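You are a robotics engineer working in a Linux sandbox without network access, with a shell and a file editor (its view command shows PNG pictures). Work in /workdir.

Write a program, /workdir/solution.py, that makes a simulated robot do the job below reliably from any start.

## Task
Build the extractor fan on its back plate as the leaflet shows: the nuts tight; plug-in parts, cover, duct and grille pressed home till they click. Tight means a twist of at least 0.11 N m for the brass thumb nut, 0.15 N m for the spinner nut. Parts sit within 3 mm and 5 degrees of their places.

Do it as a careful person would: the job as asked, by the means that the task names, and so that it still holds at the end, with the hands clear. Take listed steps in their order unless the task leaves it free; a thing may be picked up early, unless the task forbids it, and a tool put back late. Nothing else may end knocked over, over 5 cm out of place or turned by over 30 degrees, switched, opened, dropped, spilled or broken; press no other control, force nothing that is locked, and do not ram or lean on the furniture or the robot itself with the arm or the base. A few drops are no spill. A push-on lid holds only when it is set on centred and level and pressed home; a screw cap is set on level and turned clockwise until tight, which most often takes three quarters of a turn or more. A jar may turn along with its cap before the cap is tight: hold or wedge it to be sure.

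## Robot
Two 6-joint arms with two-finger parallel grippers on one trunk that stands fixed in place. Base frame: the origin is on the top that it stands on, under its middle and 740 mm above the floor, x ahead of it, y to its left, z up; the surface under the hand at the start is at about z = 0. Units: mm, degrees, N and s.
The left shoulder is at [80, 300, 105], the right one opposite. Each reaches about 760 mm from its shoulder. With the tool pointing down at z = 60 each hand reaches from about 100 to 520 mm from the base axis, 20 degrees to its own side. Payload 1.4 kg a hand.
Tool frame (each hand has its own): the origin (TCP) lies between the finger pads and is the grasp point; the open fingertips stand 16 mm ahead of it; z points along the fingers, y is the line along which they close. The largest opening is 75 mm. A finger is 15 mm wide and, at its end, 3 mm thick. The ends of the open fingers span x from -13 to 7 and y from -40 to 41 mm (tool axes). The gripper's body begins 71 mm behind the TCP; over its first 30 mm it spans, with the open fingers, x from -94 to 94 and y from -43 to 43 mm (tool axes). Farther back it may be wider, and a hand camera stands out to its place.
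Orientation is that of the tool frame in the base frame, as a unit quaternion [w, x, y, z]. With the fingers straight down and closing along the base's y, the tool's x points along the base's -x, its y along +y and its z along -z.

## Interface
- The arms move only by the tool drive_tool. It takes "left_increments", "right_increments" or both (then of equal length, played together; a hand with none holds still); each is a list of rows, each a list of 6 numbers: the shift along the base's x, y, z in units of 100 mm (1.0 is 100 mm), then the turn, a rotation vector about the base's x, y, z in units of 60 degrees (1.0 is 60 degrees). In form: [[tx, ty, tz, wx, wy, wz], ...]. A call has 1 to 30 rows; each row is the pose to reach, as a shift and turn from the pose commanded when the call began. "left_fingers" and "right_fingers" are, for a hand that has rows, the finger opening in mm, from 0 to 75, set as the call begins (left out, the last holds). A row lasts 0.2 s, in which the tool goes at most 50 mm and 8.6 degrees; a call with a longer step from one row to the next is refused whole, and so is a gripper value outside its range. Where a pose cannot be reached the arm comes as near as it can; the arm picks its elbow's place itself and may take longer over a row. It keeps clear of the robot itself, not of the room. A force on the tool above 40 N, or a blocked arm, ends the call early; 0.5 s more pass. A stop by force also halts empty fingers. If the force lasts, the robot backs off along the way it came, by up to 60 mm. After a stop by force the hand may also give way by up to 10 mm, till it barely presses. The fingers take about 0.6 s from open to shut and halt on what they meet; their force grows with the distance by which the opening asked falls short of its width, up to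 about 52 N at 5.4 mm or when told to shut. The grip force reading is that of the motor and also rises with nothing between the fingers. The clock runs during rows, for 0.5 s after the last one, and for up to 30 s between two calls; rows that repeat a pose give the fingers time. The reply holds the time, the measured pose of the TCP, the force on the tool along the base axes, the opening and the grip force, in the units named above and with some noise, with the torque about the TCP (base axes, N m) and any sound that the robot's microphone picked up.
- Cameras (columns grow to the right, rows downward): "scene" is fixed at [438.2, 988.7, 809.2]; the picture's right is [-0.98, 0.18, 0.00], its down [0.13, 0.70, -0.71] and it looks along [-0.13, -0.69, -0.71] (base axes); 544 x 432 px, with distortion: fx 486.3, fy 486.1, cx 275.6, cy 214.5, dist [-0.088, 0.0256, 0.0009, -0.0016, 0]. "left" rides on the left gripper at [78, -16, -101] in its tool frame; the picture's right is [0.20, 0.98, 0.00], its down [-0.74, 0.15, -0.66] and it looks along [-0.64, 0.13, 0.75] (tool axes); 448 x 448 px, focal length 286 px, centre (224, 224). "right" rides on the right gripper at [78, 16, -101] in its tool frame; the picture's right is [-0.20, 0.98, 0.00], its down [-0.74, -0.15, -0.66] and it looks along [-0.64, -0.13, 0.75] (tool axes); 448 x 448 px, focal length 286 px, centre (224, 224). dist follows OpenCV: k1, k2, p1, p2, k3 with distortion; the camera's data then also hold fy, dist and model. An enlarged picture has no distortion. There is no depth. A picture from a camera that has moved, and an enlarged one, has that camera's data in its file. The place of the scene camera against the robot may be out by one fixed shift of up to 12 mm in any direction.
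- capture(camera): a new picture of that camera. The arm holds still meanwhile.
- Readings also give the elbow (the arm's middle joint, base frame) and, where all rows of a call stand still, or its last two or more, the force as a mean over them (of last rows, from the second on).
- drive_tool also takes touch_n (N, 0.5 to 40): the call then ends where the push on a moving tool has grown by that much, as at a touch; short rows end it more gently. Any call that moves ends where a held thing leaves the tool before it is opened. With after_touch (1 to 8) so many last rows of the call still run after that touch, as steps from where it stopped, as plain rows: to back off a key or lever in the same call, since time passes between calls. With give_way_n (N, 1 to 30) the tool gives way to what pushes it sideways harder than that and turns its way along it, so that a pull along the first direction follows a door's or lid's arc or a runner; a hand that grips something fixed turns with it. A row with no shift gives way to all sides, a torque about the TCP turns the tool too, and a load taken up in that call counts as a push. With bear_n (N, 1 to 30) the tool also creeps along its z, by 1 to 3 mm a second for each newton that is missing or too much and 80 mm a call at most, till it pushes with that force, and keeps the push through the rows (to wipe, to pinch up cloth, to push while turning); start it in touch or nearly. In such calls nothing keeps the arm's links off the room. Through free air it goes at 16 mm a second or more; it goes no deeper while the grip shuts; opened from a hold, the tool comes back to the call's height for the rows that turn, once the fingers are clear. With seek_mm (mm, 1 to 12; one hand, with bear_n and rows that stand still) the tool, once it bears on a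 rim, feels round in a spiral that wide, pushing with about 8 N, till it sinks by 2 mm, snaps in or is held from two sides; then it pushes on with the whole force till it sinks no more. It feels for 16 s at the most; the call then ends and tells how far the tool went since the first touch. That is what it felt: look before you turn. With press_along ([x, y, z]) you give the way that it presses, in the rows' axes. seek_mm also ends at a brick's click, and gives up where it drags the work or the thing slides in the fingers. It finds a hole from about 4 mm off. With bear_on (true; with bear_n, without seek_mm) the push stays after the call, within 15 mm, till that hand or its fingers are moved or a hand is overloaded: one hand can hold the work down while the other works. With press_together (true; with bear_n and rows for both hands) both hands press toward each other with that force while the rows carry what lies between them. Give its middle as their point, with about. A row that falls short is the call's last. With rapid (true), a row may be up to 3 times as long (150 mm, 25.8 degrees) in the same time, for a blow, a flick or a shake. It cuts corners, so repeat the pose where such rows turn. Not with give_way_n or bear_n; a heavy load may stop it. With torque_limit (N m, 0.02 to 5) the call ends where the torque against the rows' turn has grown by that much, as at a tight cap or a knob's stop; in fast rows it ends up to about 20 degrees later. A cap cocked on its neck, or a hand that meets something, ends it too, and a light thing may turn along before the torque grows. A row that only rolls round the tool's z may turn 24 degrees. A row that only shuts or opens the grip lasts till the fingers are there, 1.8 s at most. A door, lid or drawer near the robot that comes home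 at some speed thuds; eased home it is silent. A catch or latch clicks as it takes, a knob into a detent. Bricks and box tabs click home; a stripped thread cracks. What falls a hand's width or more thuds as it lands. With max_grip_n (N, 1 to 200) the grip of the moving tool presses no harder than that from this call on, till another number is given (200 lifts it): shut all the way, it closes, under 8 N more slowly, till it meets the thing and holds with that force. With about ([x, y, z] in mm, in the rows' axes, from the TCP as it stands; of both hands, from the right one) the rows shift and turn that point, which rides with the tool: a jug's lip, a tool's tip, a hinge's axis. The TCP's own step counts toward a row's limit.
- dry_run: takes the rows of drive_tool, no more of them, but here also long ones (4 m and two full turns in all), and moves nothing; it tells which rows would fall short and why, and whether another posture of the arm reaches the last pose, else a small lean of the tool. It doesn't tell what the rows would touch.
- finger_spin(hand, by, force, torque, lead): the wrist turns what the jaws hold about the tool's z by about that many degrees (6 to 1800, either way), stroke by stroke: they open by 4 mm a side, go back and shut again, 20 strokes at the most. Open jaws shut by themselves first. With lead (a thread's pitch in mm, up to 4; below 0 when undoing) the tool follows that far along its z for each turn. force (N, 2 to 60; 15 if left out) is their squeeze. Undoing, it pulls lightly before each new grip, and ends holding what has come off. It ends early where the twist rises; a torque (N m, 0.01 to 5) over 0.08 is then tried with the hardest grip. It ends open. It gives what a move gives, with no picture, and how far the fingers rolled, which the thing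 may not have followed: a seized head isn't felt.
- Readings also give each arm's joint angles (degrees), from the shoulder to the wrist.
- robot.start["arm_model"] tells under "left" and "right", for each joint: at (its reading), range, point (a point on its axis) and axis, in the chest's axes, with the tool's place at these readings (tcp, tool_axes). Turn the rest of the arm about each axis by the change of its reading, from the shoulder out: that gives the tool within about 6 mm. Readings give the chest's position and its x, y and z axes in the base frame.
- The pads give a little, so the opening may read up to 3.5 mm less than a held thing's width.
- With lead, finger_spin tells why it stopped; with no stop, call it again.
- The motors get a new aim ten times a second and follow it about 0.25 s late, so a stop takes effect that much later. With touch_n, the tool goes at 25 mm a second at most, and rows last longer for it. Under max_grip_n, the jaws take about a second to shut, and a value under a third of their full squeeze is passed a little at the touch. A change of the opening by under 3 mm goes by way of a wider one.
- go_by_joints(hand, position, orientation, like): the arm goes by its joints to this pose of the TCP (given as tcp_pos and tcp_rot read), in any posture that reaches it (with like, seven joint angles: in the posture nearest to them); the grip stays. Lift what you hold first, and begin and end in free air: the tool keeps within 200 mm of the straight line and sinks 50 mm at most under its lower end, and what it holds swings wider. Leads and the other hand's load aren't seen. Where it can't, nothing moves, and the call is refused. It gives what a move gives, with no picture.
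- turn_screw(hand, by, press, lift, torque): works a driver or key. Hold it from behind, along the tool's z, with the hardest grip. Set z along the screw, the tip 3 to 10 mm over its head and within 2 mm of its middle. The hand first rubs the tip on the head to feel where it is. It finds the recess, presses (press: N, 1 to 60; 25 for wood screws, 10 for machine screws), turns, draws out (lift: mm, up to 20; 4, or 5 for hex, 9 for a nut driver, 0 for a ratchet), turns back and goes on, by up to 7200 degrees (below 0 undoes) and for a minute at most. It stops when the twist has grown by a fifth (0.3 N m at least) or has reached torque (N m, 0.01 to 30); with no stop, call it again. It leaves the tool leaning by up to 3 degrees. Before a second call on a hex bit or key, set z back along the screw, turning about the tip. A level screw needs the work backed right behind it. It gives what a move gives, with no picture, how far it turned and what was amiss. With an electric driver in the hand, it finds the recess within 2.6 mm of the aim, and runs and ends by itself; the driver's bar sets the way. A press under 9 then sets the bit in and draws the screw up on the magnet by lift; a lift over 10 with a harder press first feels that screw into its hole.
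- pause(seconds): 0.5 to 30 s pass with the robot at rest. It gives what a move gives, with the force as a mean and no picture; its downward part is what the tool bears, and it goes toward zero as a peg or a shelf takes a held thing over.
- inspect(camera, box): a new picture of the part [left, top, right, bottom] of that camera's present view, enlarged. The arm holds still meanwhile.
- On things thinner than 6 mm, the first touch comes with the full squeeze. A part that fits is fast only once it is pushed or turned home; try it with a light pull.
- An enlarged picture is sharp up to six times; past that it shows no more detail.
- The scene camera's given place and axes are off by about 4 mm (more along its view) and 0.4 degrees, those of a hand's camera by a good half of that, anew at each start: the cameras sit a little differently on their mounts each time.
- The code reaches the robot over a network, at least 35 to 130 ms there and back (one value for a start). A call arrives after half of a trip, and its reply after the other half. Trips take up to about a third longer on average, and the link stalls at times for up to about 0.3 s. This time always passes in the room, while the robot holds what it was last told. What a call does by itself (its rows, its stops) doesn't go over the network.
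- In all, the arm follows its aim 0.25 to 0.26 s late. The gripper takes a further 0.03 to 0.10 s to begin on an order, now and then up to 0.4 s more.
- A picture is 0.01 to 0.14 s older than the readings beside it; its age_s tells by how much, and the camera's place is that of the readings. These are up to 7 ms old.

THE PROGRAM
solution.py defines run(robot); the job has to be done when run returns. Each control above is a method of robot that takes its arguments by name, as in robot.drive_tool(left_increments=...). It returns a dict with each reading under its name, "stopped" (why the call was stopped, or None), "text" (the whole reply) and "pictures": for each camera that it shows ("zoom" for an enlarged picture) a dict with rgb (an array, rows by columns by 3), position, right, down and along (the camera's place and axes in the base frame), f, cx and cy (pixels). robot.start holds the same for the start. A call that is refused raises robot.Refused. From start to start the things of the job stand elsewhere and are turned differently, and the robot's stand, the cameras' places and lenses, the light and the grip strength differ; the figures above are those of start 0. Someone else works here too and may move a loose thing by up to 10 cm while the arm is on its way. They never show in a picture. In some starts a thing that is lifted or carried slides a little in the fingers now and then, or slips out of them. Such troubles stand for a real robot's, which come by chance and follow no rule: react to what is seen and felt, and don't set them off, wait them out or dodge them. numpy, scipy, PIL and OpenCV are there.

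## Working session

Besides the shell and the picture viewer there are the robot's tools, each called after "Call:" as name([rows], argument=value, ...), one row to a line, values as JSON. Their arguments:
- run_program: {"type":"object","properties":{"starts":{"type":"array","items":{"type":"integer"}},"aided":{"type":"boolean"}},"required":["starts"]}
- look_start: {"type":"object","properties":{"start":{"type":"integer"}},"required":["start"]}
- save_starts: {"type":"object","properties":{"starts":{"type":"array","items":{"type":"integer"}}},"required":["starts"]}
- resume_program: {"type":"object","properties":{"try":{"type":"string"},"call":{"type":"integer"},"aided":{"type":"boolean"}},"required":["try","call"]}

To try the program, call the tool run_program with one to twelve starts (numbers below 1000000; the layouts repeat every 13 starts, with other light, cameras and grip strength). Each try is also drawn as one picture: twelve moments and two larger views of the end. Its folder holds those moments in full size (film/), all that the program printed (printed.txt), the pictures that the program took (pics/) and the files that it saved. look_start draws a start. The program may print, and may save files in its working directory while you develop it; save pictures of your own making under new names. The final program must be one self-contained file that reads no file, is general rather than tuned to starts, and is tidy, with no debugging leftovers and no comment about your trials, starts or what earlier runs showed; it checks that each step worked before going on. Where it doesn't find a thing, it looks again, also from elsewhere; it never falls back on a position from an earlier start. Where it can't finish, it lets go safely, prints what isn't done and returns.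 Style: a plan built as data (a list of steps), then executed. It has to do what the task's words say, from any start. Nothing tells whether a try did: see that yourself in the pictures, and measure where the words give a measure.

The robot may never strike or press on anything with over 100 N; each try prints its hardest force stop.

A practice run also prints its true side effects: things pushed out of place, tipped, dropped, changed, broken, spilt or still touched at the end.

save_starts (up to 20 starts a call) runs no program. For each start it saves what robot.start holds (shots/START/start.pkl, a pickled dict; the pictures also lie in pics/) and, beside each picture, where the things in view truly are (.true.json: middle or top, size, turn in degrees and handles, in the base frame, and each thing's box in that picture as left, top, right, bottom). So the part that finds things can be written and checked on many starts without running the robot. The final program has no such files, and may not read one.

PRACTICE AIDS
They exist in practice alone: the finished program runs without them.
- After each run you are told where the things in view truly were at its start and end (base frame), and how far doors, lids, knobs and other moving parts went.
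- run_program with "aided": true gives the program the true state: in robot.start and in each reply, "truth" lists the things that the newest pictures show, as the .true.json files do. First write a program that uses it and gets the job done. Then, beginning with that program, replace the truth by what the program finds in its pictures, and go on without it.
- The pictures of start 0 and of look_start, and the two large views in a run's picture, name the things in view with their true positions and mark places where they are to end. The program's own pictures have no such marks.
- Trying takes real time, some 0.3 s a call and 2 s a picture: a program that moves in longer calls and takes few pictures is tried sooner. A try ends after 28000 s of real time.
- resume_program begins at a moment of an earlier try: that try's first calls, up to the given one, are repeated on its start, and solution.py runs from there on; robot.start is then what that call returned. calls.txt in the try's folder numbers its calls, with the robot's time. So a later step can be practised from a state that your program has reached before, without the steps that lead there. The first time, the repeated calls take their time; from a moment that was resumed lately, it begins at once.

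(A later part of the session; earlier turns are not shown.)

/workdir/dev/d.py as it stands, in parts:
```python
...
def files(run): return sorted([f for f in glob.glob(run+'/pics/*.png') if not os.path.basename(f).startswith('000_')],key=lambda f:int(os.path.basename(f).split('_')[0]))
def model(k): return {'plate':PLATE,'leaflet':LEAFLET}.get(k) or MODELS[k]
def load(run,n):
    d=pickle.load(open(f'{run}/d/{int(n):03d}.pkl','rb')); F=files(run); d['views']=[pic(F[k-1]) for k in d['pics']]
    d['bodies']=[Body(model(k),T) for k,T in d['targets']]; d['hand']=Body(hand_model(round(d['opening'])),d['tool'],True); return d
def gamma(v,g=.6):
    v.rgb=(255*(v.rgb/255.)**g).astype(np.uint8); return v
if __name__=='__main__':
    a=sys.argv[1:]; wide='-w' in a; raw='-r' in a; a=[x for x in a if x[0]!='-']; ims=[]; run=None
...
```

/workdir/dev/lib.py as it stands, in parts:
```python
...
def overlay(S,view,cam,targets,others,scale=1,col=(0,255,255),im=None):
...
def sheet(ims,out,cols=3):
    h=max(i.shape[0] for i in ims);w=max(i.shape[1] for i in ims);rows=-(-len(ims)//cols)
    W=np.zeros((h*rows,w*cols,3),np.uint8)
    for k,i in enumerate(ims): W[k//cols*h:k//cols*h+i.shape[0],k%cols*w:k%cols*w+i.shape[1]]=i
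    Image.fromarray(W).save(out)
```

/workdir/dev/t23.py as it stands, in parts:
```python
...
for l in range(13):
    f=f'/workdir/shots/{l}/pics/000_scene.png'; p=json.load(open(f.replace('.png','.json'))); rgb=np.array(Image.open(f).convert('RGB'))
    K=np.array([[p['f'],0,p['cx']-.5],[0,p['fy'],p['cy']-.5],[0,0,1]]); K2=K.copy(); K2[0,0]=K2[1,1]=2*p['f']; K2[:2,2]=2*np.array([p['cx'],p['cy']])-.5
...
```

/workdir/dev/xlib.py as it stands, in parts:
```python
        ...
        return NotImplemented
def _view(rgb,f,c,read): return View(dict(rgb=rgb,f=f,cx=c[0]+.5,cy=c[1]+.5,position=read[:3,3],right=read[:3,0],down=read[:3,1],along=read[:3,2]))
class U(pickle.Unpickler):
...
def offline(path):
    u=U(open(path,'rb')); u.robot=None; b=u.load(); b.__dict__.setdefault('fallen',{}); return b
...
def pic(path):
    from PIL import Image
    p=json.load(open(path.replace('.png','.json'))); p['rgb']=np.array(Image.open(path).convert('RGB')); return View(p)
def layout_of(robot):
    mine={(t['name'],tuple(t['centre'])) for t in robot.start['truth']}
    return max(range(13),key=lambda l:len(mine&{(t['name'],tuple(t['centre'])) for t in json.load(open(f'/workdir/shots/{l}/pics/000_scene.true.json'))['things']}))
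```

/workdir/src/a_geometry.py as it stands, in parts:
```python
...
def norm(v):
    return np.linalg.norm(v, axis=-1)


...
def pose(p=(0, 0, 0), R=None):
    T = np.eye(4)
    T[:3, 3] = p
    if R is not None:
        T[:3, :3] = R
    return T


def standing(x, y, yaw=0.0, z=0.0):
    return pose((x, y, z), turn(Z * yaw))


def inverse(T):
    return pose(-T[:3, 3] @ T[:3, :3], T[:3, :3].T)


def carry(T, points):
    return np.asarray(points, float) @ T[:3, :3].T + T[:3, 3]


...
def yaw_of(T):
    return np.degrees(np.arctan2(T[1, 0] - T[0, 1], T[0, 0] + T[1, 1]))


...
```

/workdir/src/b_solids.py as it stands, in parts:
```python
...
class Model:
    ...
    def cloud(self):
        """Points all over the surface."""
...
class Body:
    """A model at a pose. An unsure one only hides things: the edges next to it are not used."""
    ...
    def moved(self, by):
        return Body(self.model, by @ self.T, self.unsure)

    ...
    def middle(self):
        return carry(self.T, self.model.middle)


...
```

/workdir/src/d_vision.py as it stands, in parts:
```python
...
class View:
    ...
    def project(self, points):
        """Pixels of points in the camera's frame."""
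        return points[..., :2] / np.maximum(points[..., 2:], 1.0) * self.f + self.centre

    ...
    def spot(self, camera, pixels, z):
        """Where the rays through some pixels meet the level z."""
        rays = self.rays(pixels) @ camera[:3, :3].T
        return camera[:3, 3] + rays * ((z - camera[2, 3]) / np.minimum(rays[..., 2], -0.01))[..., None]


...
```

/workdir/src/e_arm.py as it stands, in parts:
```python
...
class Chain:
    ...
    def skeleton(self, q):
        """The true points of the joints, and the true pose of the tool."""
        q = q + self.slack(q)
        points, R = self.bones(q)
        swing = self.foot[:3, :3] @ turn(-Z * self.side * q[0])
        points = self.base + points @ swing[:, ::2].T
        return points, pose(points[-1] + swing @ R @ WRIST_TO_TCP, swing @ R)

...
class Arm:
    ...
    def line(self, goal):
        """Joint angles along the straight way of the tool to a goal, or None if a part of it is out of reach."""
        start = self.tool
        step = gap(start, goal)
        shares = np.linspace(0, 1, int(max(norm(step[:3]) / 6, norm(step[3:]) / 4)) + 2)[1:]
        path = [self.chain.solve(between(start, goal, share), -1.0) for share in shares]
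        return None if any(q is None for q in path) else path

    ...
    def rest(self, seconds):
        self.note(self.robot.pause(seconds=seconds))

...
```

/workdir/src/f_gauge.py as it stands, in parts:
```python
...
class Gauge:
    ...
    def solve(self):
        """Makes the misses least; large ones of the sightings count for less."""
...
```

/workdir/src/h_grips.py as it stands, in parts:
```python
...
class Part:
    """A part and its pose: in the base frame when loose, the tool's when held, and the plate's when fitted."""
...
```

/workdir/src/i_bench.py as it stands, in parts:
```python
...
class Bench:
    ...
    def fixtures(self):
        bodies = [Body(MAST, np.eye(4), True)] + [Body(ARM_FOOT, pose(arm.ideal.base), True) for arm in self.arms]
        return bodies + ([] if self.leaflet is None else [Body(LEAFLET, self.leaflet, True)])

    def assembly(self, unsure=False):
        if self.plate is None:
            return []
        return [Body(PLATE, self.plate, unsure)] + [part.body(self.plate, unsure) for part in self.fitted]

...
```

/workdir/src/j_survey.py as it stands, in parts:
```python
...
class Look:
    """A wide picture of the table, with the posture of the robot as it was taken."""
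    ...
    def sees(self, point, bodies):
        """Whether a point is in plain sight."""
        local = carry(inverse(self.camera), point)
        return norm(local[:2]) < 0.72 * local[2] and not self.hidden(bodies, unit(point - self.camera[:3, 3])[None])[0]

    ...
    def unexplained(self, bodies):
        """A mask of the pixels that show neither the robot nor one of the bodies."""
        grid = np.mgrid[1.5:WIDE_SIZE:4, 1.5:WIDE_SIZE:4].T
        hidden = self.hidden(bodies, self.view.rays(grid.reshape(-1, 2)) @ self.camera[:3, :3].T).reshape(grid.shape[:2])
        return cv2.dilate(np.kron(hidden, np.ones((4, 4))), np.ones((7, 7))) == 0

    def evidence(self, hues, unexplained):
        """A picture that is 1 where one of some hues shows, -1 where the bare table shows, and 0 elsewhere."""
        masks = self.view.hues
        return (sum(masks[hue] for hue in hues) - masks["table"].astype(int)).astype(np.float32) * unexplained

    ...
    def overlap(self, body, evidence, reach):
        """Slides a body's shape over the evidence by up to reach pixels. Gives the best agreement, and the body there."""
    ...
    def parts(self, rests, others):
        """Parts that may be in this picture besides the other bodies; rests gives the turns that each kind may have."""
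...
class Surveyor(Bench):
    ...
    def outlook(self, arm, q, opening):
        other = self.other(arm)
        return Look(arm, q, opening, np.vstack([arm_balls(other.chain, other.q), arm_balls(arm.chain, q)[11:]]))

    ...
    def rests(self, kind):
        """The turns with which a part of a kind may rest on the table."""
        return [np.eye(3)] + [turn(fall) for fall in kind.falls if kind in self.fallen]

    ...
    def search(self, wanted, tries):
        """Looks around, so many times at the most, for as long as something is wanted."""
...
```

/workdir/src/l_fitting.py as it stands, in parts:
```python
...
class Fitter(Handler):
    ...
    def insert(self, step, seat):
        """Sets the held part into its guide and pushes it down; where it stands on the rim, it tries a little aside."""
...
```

```bash
cd /workdir && cat >> dev/d.py <<'E'
def look_of(b,run,n,opening=10):
    f=files(run)[n-1]; v=pic(f); arm=b.left if 'left' in f else b.right
    nominal=np.eye(4); s=arm.chain.side
    nominal[:3,3]=(78,-16*s,-101); A=np.array([[.2*s,.98,0],[-.74,.15*s,-.66],[-.64,.13*s,.75]]).T; nominal[:3,:3]=Rotation.from_matrix(A).as_matrix()
    q=arm.ideal.solve(v.read@inverse(nominal),-9)
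    return replace(b.outlook(arm,q,opening),view=v)
E
python - <<'E'
import re
s=open('/workdir/dev/d.py').read()
i=s.index("if __name__"); j=s.index("def look_of")
open('/workdir/dev/d.py','w').write(s[:i]+s[j:]+s[i:j])
E
cat > /tmp/w1.py <<'E'
import sys; sys.path.insert(0,'/workdir/dev')
from xlib import *
import d as D
run='/workdir/runs/050_start54'; b=offline(run+'/skip03.state'); k=KINDS['motor']
for a in b.arms: a.q=PARKED
T=D.load(run,61)['targets'][0][1]; ims=[]
for n in (103,105,106,108,109,112,117,118,121,133,134,136,140,141):
    l=D.look_of(b,run,n); others=b.fixtures()+b.assembly(True)
    body=Body(k.model,T); un=l.unexplained(others); ev=l.evidence(k.hues,un)
    sc,b2=l.overlap(body,ev,10)
    r=fit([l.view],l.camera,[b2],[l.hand]+others,pose(b2.middle),[6,6,1,.2,.2,12],[5,3,2,1])
    t=time.time(); found=[p for p in l.parts({k:b.rests(k)},others)]; 
    print(n,'sees',l.sees(body.middle,others),'overlap %.2f match %.2f'%(sc,r.match),[('%.2f'%p.merit,(p.centre-Part(k,T).centre).round(),p.upright) for p in found if p.merit>.1],'%.1fs'%(time.time()-t))
    ims.append(lib.overlay(S,D.gamma(l.view),l.camera,[b2.moved(r.move)],[l.hand],1))
lib.sheet(ims[:12],'/tmp/d.png',4)
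E
timeout 500 python /tmp/w1.py
```

```text
103 sees True overlap 0.77 match 0.57 [('0.34', array([-2., -2.,  2.]), np.False_)] 3.2s
105 sees True overlap 0.59 match 0.23 [] 2.7s
106 sees False overlap 0.00 match 0.00 [] 2.3s
108 sees True overlap 0.52 match 0.54 [] 2.1s
109 sees False overlap 0.00 match 0.00 [] 5.2s
112 sees False overlap 0.00 match 0.00 [] 3.1s
117 sees False overlap 0.00 match 0.00 [] 4.7s
118 sees False overlap 0.14 match 0.01 [] 2.1s
121 sees False overlap 0.00 match 0.00 [] 3.7s
133 sees False overlap 0.33 match 0.62 [] 2.0s
134 sees False overlap 0.00 match 0.00 [] 1.1s
136 sees False overlap 0.00 match 0.00 [] 0.0s
140 sees False overlap 0.00 match 0.00 [] 0.6s
141 sees True overlap 0.53 match 0.93 [('0.20', array([-0., 19., 22.]), np.True_), ('0.37', array([0., 2., 2.]), np.False_)] 3.1s
```

View /tmp/d.png

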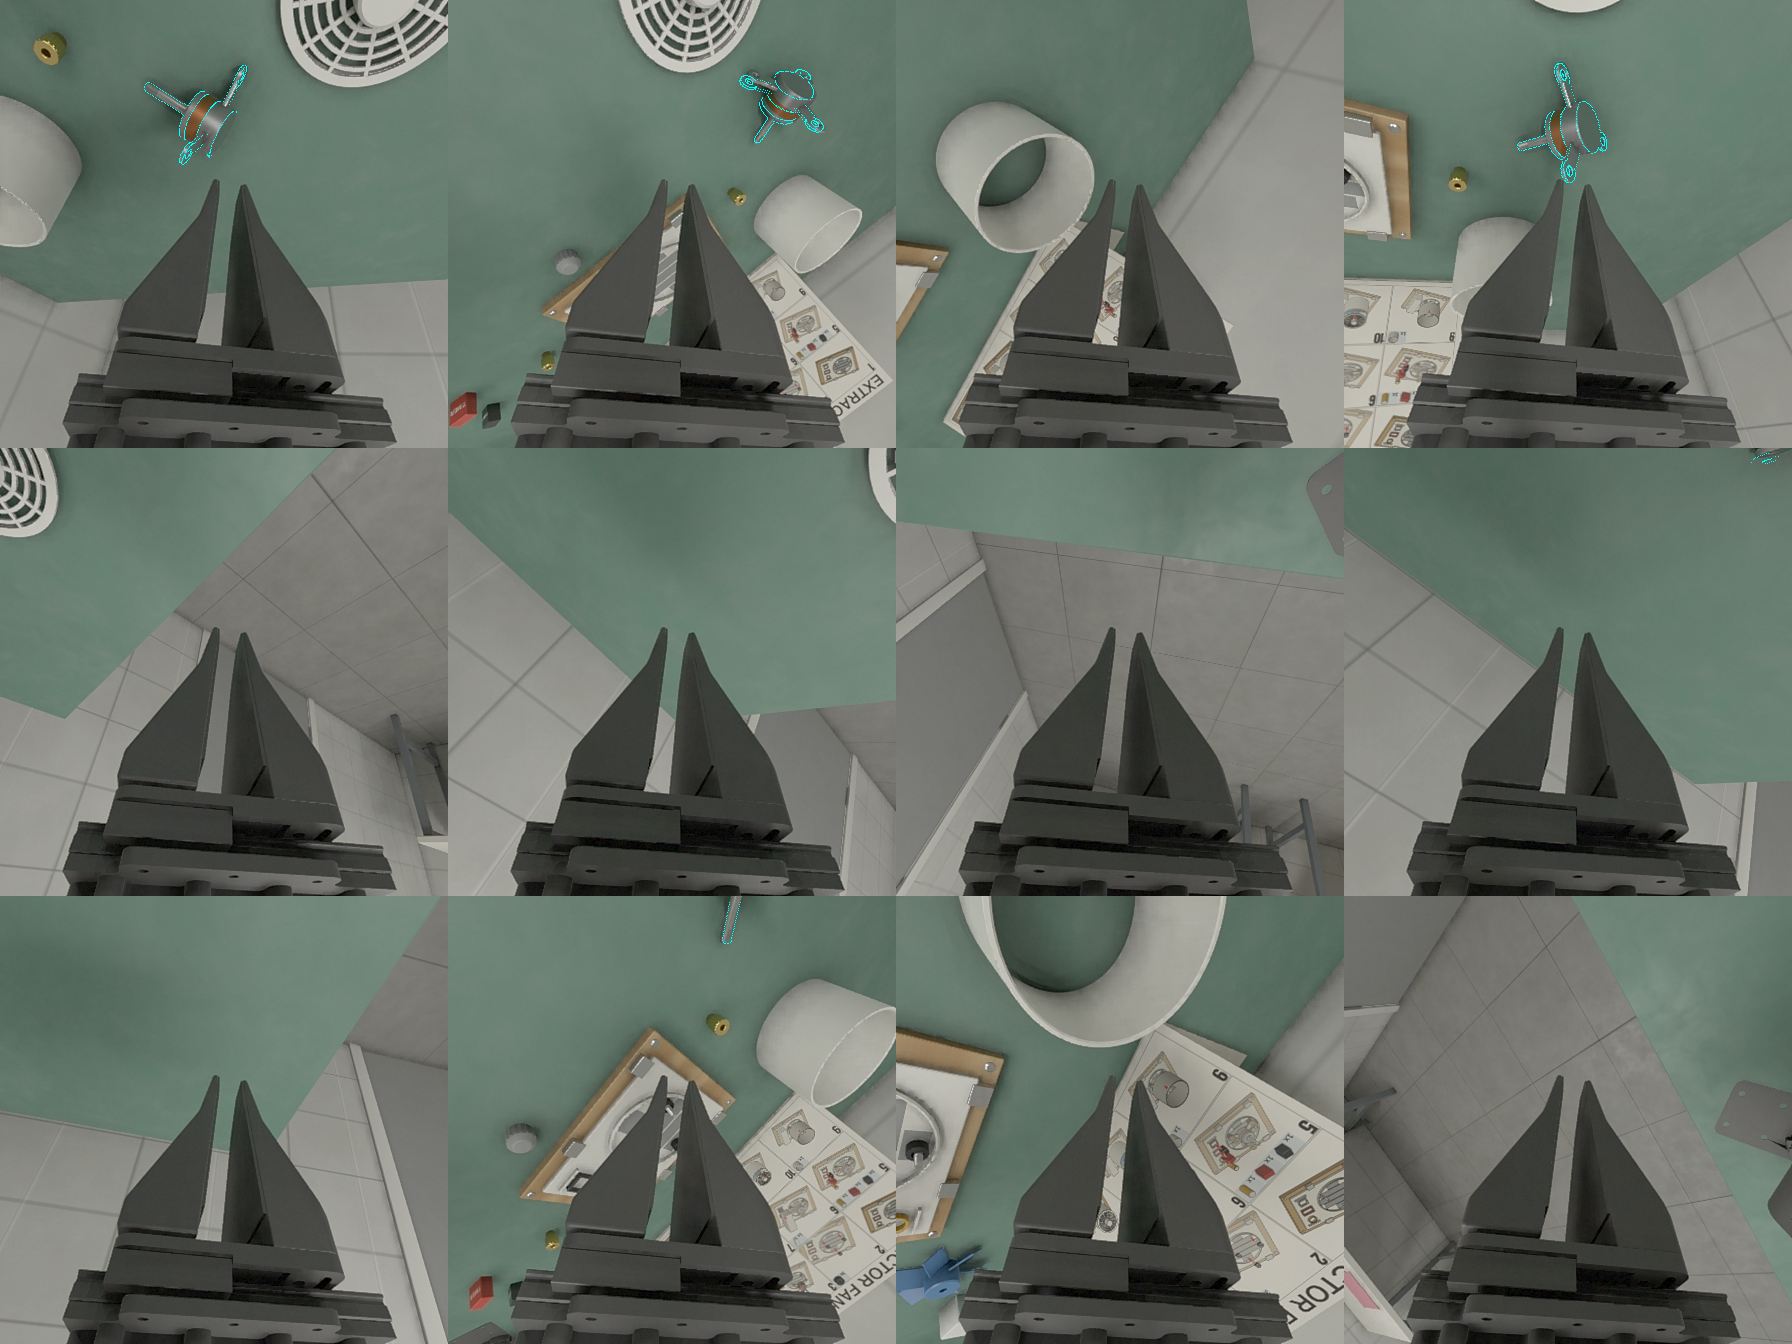

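```bash
cd /workdir && cat > /tmp/w2.py <<'E'
import sys; sys.path.insert(0,'/workdir/dev')
from xlib import *
import d as D
run='/workdir/runs/050_start54'; b=offline(run+'/skip03.state'); k=KINDS['motor']
for a in b.arms: a.q=PARKED
T=D.load(run,61)['targets'][0][1]; ims=[]; c=Part(k,T).centre
old=Look.trial
def tr(s,kind,rest,seed,ev,reach,others):
    p=old(s,kind,rest,seed,ev,reach,others)
    at=s.view.spot(s.camera,seed,30)
    if norm((at-c)[:2])<90: print('   trial',rest[2].round(1),seed.round(),(at-c).round(),'reach %.0f'%reach,p and ('%.2f'%p.merit,gap(T,p.T).round()))
    return p
Look.trial=tr
for n in (103,105,108,141):
    l=D.look_of(b,run,n); others=b.fixtures()+b.assembly(True)+[p.body(unsure=True) for p in b.loose if p.merit>=SURE and p.kind is not k]
    un=l.unexplained(others); ev=l.evidence(k.hues,un); print(n,l.view.project(carry(inverse(l.camera),c)).round())
    found=list(l.parts({k:b.rests(k)},others))
    ims.append(np.repeat(((ev+1)*127).astype(np.uint8)[...,None],3,2))
    ims.append(lib.overlay(S,D.gamma(l.view),l.camera,[p.body() for p in found],[l.hand],1))
lib.sheet(ims,'/tmp/d.png',4)
E
timeout 500 python /tmp/w2.py
```

```text
103 [185. 111.]
   trial [0. 0. 1.] [202. 112.] [-15.  11.  13.] reach 35 ('0.09', array([   5.,  -20.,  -31., -106.,   46.,  -39.]))
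   trial [ 0.   0.9 -0.4] [202. 112.] [-15.  11.  13.] reach 35 ('0.34', array([-2., -2.,  2., -0.,  0.,  1.]))
105 [324. 115.]
   trial [0. 0. 1.] [332. 107.] [-10.  12.  13.] reach 27 ('0.07', array([ 14., -28., -31., -97., -61.,  33.]))
   trial [ 0.   0.9 -0.4] [332. 107.] [-10.  12.  13.] reach 27 ('0.07', array([ 4., -5.,  2.,  0.,  0., -5.]))
108 [208. 138.]
   trial [0. 0. 1.] [217. 131.] [-12.  13.  13.] reach 33 ('0.08', array([   2.,  -26.,  -31., -107.,   44.,  -38.]))
   trial [ 0.   0.9 -0.4] [217. 131.] [-12.  13.  13.] reach 33 ('0.04', array([  20.,  -30.,    2.,    0.,    0., -119.]))
141 [110. 290.]
   trial [0. 0. 1.] [115. 279.] [-15.  36.  13.] reach 24 ('0.20', array([   4.,  -17.,  -31., -107.,   43.,  -37.]))
   trial [ 0.   0.9 -0.4] [115. 279.] [-15.  36.  13.] reach 24 ('0.37', array([ 0.,  2.,  2., -0.,  0., -0.]))
```

View /tmp/d.png

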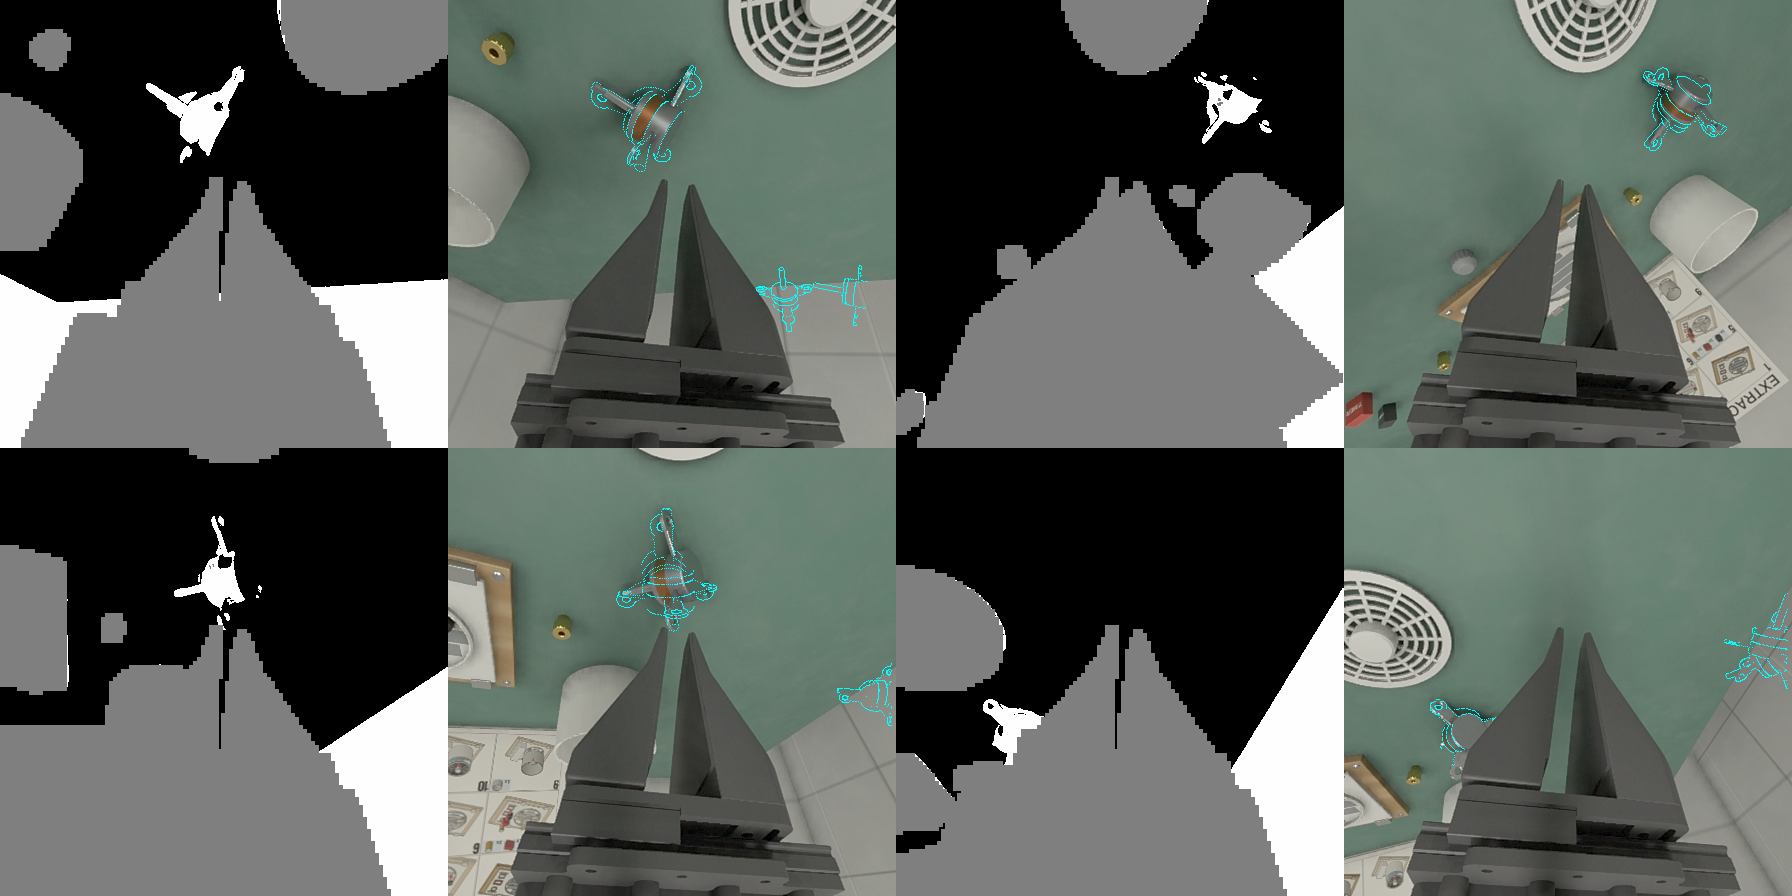

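```bash
cd /workdir && python - <<'E'
import sys; sys.path.insert(0,'/workdir/dev')
from xlib import *
import d as D
from PIL import Image
run='/workdir/runs/050_start54'
F=D.files(run)
ims=[np.array(Image.open(f).convert('RGB').resize((544,432))) for f in (run+'/pics/000_scene.png',run+'/film/09_911s.png',run+'/film/10_1078s.png',F[126],F[127],F[128])]
lib.sheet(ims,'/tmp/d.png',3)
b=offline(run+'/skip03.state')
for n in (126,127,128,129): l=D.look_of(b,run,n); print(n,l.q.round(),b.right.chain.skeleton(l.q)[0].round().tolist())
print({k.name:(k.model.cloud[:,2].mean().round(1),k.model.middle[2].round(1),round(k.bulk)) for k in KINDS.values()})
E
grep -n "MAST\|ARM_FOOT" -A3 src/c_models.py; grep -n " 9[78][0-9]\.\| 9[78][0-9] " runs/050_start54/calls.txt | cut -c1-300 | head; cat runs/050_start54/printed.txt | tail -20
```

```text
126 [ 67.  -7. 103.  68.  87.  43.] [[70.0, -281.0, 102.0], [51.0, -308.0, 364.0], [150.0, -78.0, 397.0], [159.0, -61.0, 325.0]]
127 [-90. -30. 120.  74.  87.  86.] [[62.0, -320.0, 102.0], [57.0, -186.0, 330.0], [55.0, -430.0, 393.0], [57.0, -450.0, 322.0]]
128 [-10.  20.  58.  72.  93. -45.] [[82.0, -303.0, 103.0], [169.0, -316.0, 351.0], [392.0, -354.0, 463.0], [428.0, -361.0, 399.0]]
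129 [-18. -14. 111.  68.  93. -88.] [[81.0, -306.0, 103.0], [18.0, -284.0, 358.0], [255.0, -363.0, 392.0], [274.0, -369.0, 321.0]]
{'grommet': (np.float64(5.0), np.float64(5.0), 16), 'motor': (np.float64(16.4), np.float64(39.0), 53), 'thumb nut': (np.float64(11.1), np.float64(11.0), 19), 'damp sensor': (np.float64(13.0), np.float64(13.0), 26), 'timer': (np.float64(14.9), np.float64(15.0), 29), 'capacitor': (np.float64(15.9), np.float64(16.0), 23), 'cover': (np.float64(20.8), np.float64(21.0), 88), 'impeller': (np.float64(10.0), np.float64(15.0), 70), 'spinner nut': (np.float64(10.8), np.float64(10.0), 25), 'duct': (np.float64(46.0), np.float64(46.0), 118), 'grille': (np.float64(8.3), np.float64(12.0), 84)}
78:MAST = Model([Round(48, 0, 40, GREY), Round(36, 40, 110, BLACK),
79-              Hull([(x + dx, dy, z) for x, z in ((0, 100), (-110, 480)) for dx in (-26, 26) for dy in (-26, 26)], BLACK)])
80:ARM_FOOT = Model([block((-40, 40), (-102, 102), (0, 6), BLACK), Round(44, 6, 70, BLACK), Round(55, 70, 140, BLACK)])
81-
82-# Sections through a finger, in the tool's frame: z, the x of its back, and its thickness.
83-FINGER = ((16, -5.5, 2.0), (0, -19.5, 4.8), (-12, -28, 7), (-48, -54, 22))
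562:562 973.6 s drive_tool
563:563 977.1 s drive_tool
564:564 977.2 s capture
565:565 981.8 s dry_run
566:566 981.9 s dry_run
567:567 987.0 s drive_tool
568:568 988.5 s pause
569:569 989.3 s go_by_joints
570:570 989.5 s dry_run
Trying again: the motor does not go in.
Trying again: the motor has slipped in the fingers, or out of them.
Trying again: the fingers have no good hold on the motor.
Trying again: the right arm was stopped: stopped in row 22 (right hand): the arm was blocked; the commanded pose is now the measured one.
Trying again: the motor is not where it was.
SKIPPED motor
```

View /tmp/d.png

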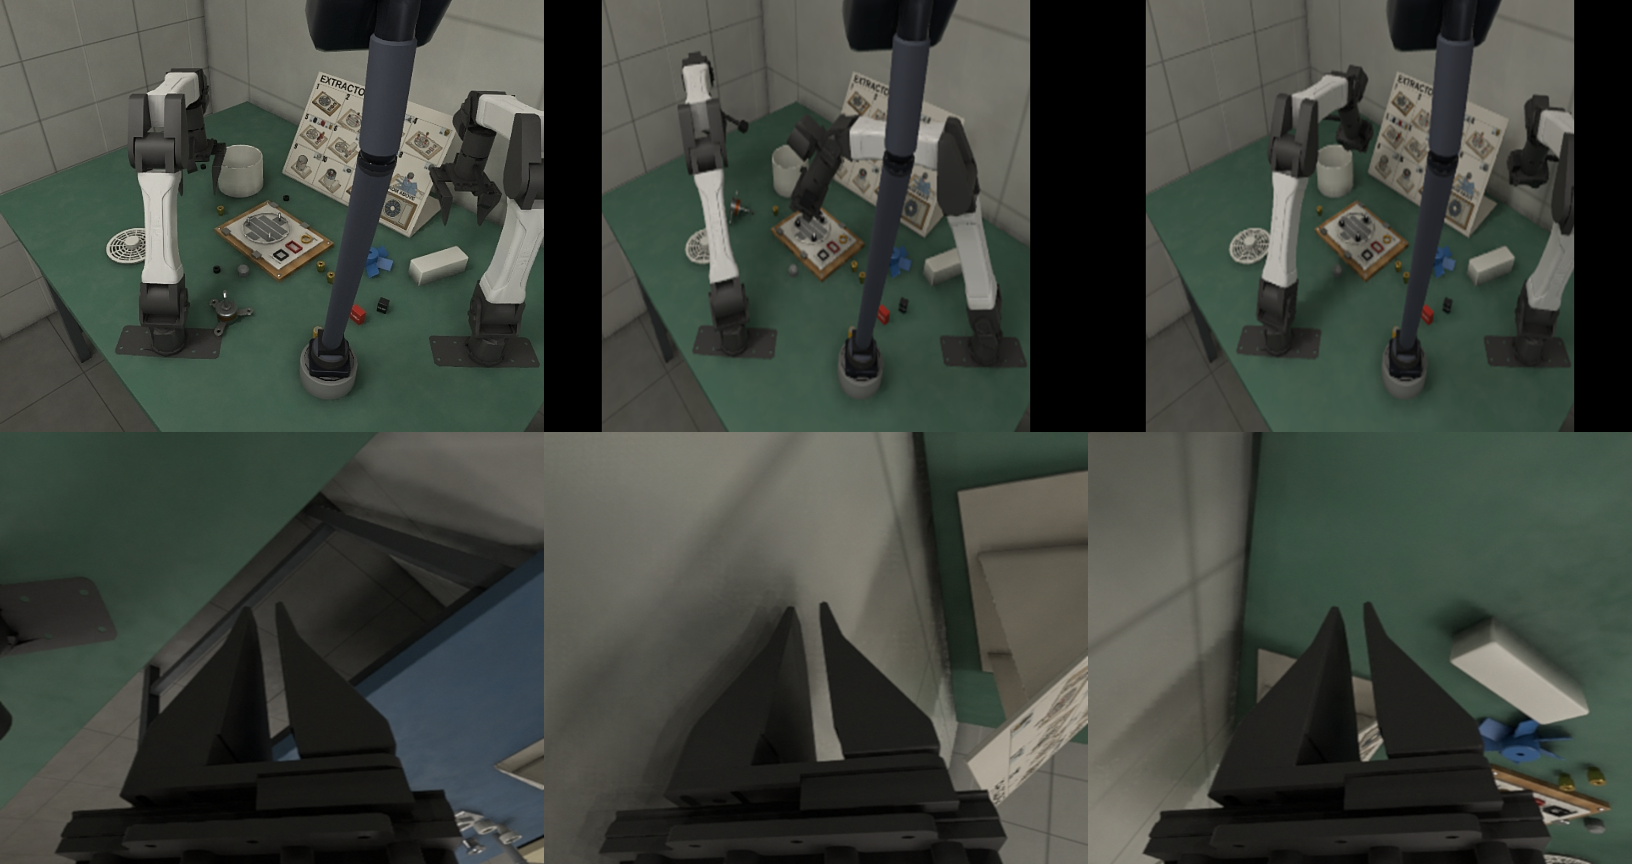

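```bash
cd /workdir && python - <<'E'
import sys; sys.path.insert(0,'/workdir/dev')
from xlib import *
from PIL import Image
ims=[]
for l in range(13):
    im=np.array(Image.open(f'shots/{l}/pics/000_scene.png').convert('RGB')); im=(255*(im/255)**.7).astype(np.uint8).copy(); cv2.putText(im,str(l),(5,25),0,.9,(255,255,0),2); ims.append(cv2.resize(im,(435,346)))
    j=json.load(open(f'shots/{l}/pics/000_scene.true.json')); c=json.load(open(f'shots/{l}/pics/000_scene.json'))
    print(l,[(t['centre'],t['yaw']) for t in j['things'] if 'leaflet' in t['name']],c['position'],c['along'])
print({k:v for k,v in j.items() if k!='things'})
lib.sheet(ims,'/tmp/d.png',4)
E
```

```text
0 [([657.0, -66.0, 133.0], -135.0)] [438.2, 988.7, 809.2] [-0.1274, -0.6943, -0.7084]
1 [([718.0, 271.0, 133.0], -92.0)] [-64.5, 0.8, 1461.1] [0.2984, 0.143, -0.9437]
2 [([597.0, -116.0, 133.0], -131.0)] [-647.2, -197.4, 1048.1] [0.6895, 0.2575, -0.677]
3 [([587.0, -204.0, 133.0], -131.0)] [-368.9, 86.0, 983.2] [0.5536, -0.0343, -0.8321]
4 [([711.0, 186.0, 133.0], -89.0)] [-40.3, -299.1, 977.1] [0.3212, 0.3903, -0.8628]
5 [([714.0, 187.0, 133.0], -88.0)] [-34.2, 493.9, 918.1] [0.3025, -0.3853, -0.8718]
6 [] [114.9, 137.6, 1100.2] [0.1759, -0.0379, -0.9837]
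7 [([628.0, -166.0, 133.0], -139.0)] [-333.5, 150.7, 854.8] [0.6466, -0.0321, -0.7622]
8 [([711.0, 171.0, 133.0], -92.0)] [-429.4, -575.2, 1045.1] [0.5574, 0.4886, -0.6713]
9 [([620.0, -186.0, 133.0], -137.0)] [-196.5, -134.7, 844.6] [0.4934, 0.2898, -0.8201]
10 [([685.0, -112.0, 133.0], -138.0)] [-313.1, 118.1, 875.7] [0.6836, 0.0547, -0.7278]
11 [([716.0, 203.0, 133.0], -90.0)] [-129.6, -434.8, 874.5] [0.3723, 0.534, -0.7591]
12 [([600.0, -76.0, 133.0], -134.0)] [157.4, 440.8, 1076.5] [0.1868, -0.2238, -0.9566]
{'time_s': 0.0}
```

View /tmp/d.png

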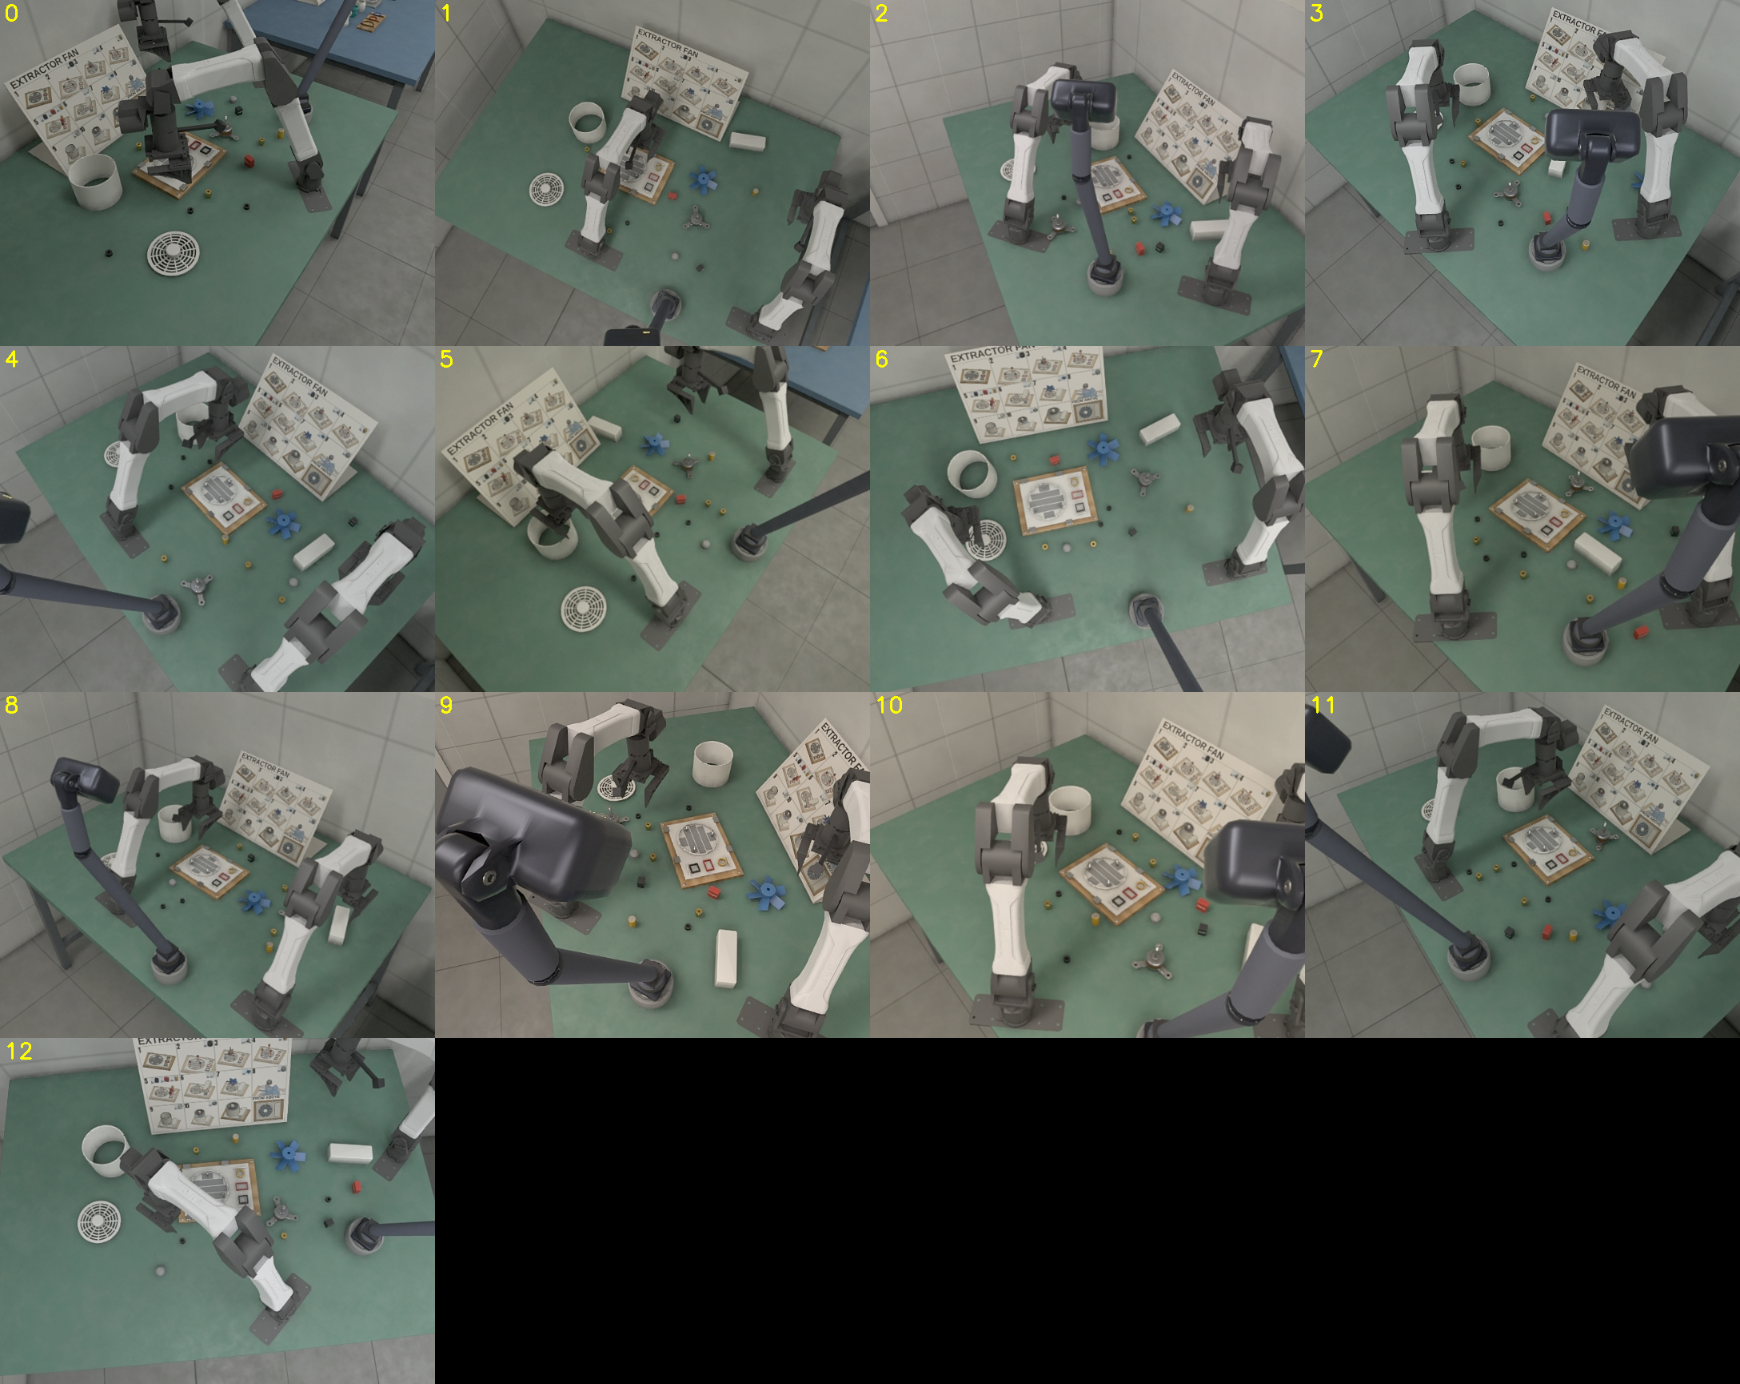

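```bash
cd /workdir && cat > /tmp/wall.py <<'E'
import sys; sys.path.insert(0,'/workdir/dev')
from xlib import *
from PIL import Image
import glob,re
LEAF={}
for l in range(13):
    for s in (l,l+2002,l+2015,l+13*8):
        for f in glob.glob(f'shots/{s}/pics/*.true.json'):
            for t in json.load(open(f))['things']:
                if 'leaflet' in t['name']: LEAF.setdefault(s%13,(t['centre'],t['yaw']))
ims=[]
for l in range(13):
    c=json.load(open(f'shots/{l}/pics/000_scene.json')); im=np.array(Image.open(f'shots/{l}/pics/000_scene.png').convert('RGB'))
    K=np.array([[c['f'],0,c['cx']],[0,c.get('fy',c['f']),c['cy']],[0,0,1]]); R=np.array([c['right'],c['down'],c['along']]); p=np.array(c['position'])
    ce,yaw=LEAF[l]; ty=-135 if yaw<-110 else -90
    T=standing(*ce[:2],ty); g=np.mgrid[-200:300:2,-800:800:2].astype(float); P=carry(T,np.stack([g[1],g[0],0*g[0]],-1).reshape(-1,3))
    loc=(P-p)@R.T; px=cv2.projectPoints(loc,np.zeros(3),np.zeros(3),K,np.array(c['dist'],float))[0].reshape(*g[0].shape,2).astype(np.float32)
    w=cv2.remap(im,px[...,0],px[...,1],cv2.INTER_LINEAR); w[(abs(loc[:,:2]/loc[:,2:])>.7).any(1).reshape(g[0].shape)]=0
    w=(255*(w/255)**.6).astype(np.uint8)[::-1].copy()
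    for y in (96.5,150): cv2.line(w,(0,int((300-y)/2)),(800,int((300-y)/2)),(255,0,0),1)
    for q in ((60,-300,0),(60,300,0)):
        a=carry(inverse(T),q); cv2.circle(w,(int((a[0]+800)/2),int((300-a[1])/2)),8,(255,255,0),2)
    cv2.putText(w,'%d yaw %+d'%(l,yaw-ty),(5,25),0,.8,(255,255,0),2); ims.append(w[30:200])
lib.sheet(ims,'/tmp/d.png',2)
for lg in sorted(glob.glob('runs/0[45][0489]*/log.txt')+glob.glob('runs/050*/log.txt')):
    m=re.search(r'leaflet \(array\(\[\s*(\S+),\s*(\S+)\s*\]\), np.float64\((\S+)\)',open(lg).read()); l=int(re.search(r'start(\d+)',lg).group(1))%13
    if m:
        ce,yaw=LEAF[l]; e=inverse(standing(*ce[:2],yaw))@standing(*map(float,m.groups())); print(l,e[:2,3].round(),round(yaw_of(e),1),end=' | ')
    else: print(l,'none',end=' | ')
E
python /tmp/wall.py; grep -n "LEAFLET =" -A3 src/c_models.py
```

```text
76:LEAFLET = Model([Hull([(x, y + back, z) for x in (-210, 210) for y, z in ((-96.5, 0), (55, 265)) for back in (0, 4)],
77-                      WHITE, WHITE, step=6), block((-210, 210), (-94, 96.5), (0, 3), WHITE, step=6)])
78-MAST = Model([Round(48, 0, 40, GREY), Round(36, 40, 110, BLACK),
79-              Hull([(x + dx, dy, z) for x, z in ((0, 100), (-110, 480)) for dx in (-26, 26) for dy in (-26, 26)], BLACK)])Traceback (most recent call last):
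  File "/tmp/wall.py", line 15, in <module>
    ce,yaw=LEAF[l]; ty=-135 if yaw<-110 else -90
           ~~~~^^^
KeyError: 6
```

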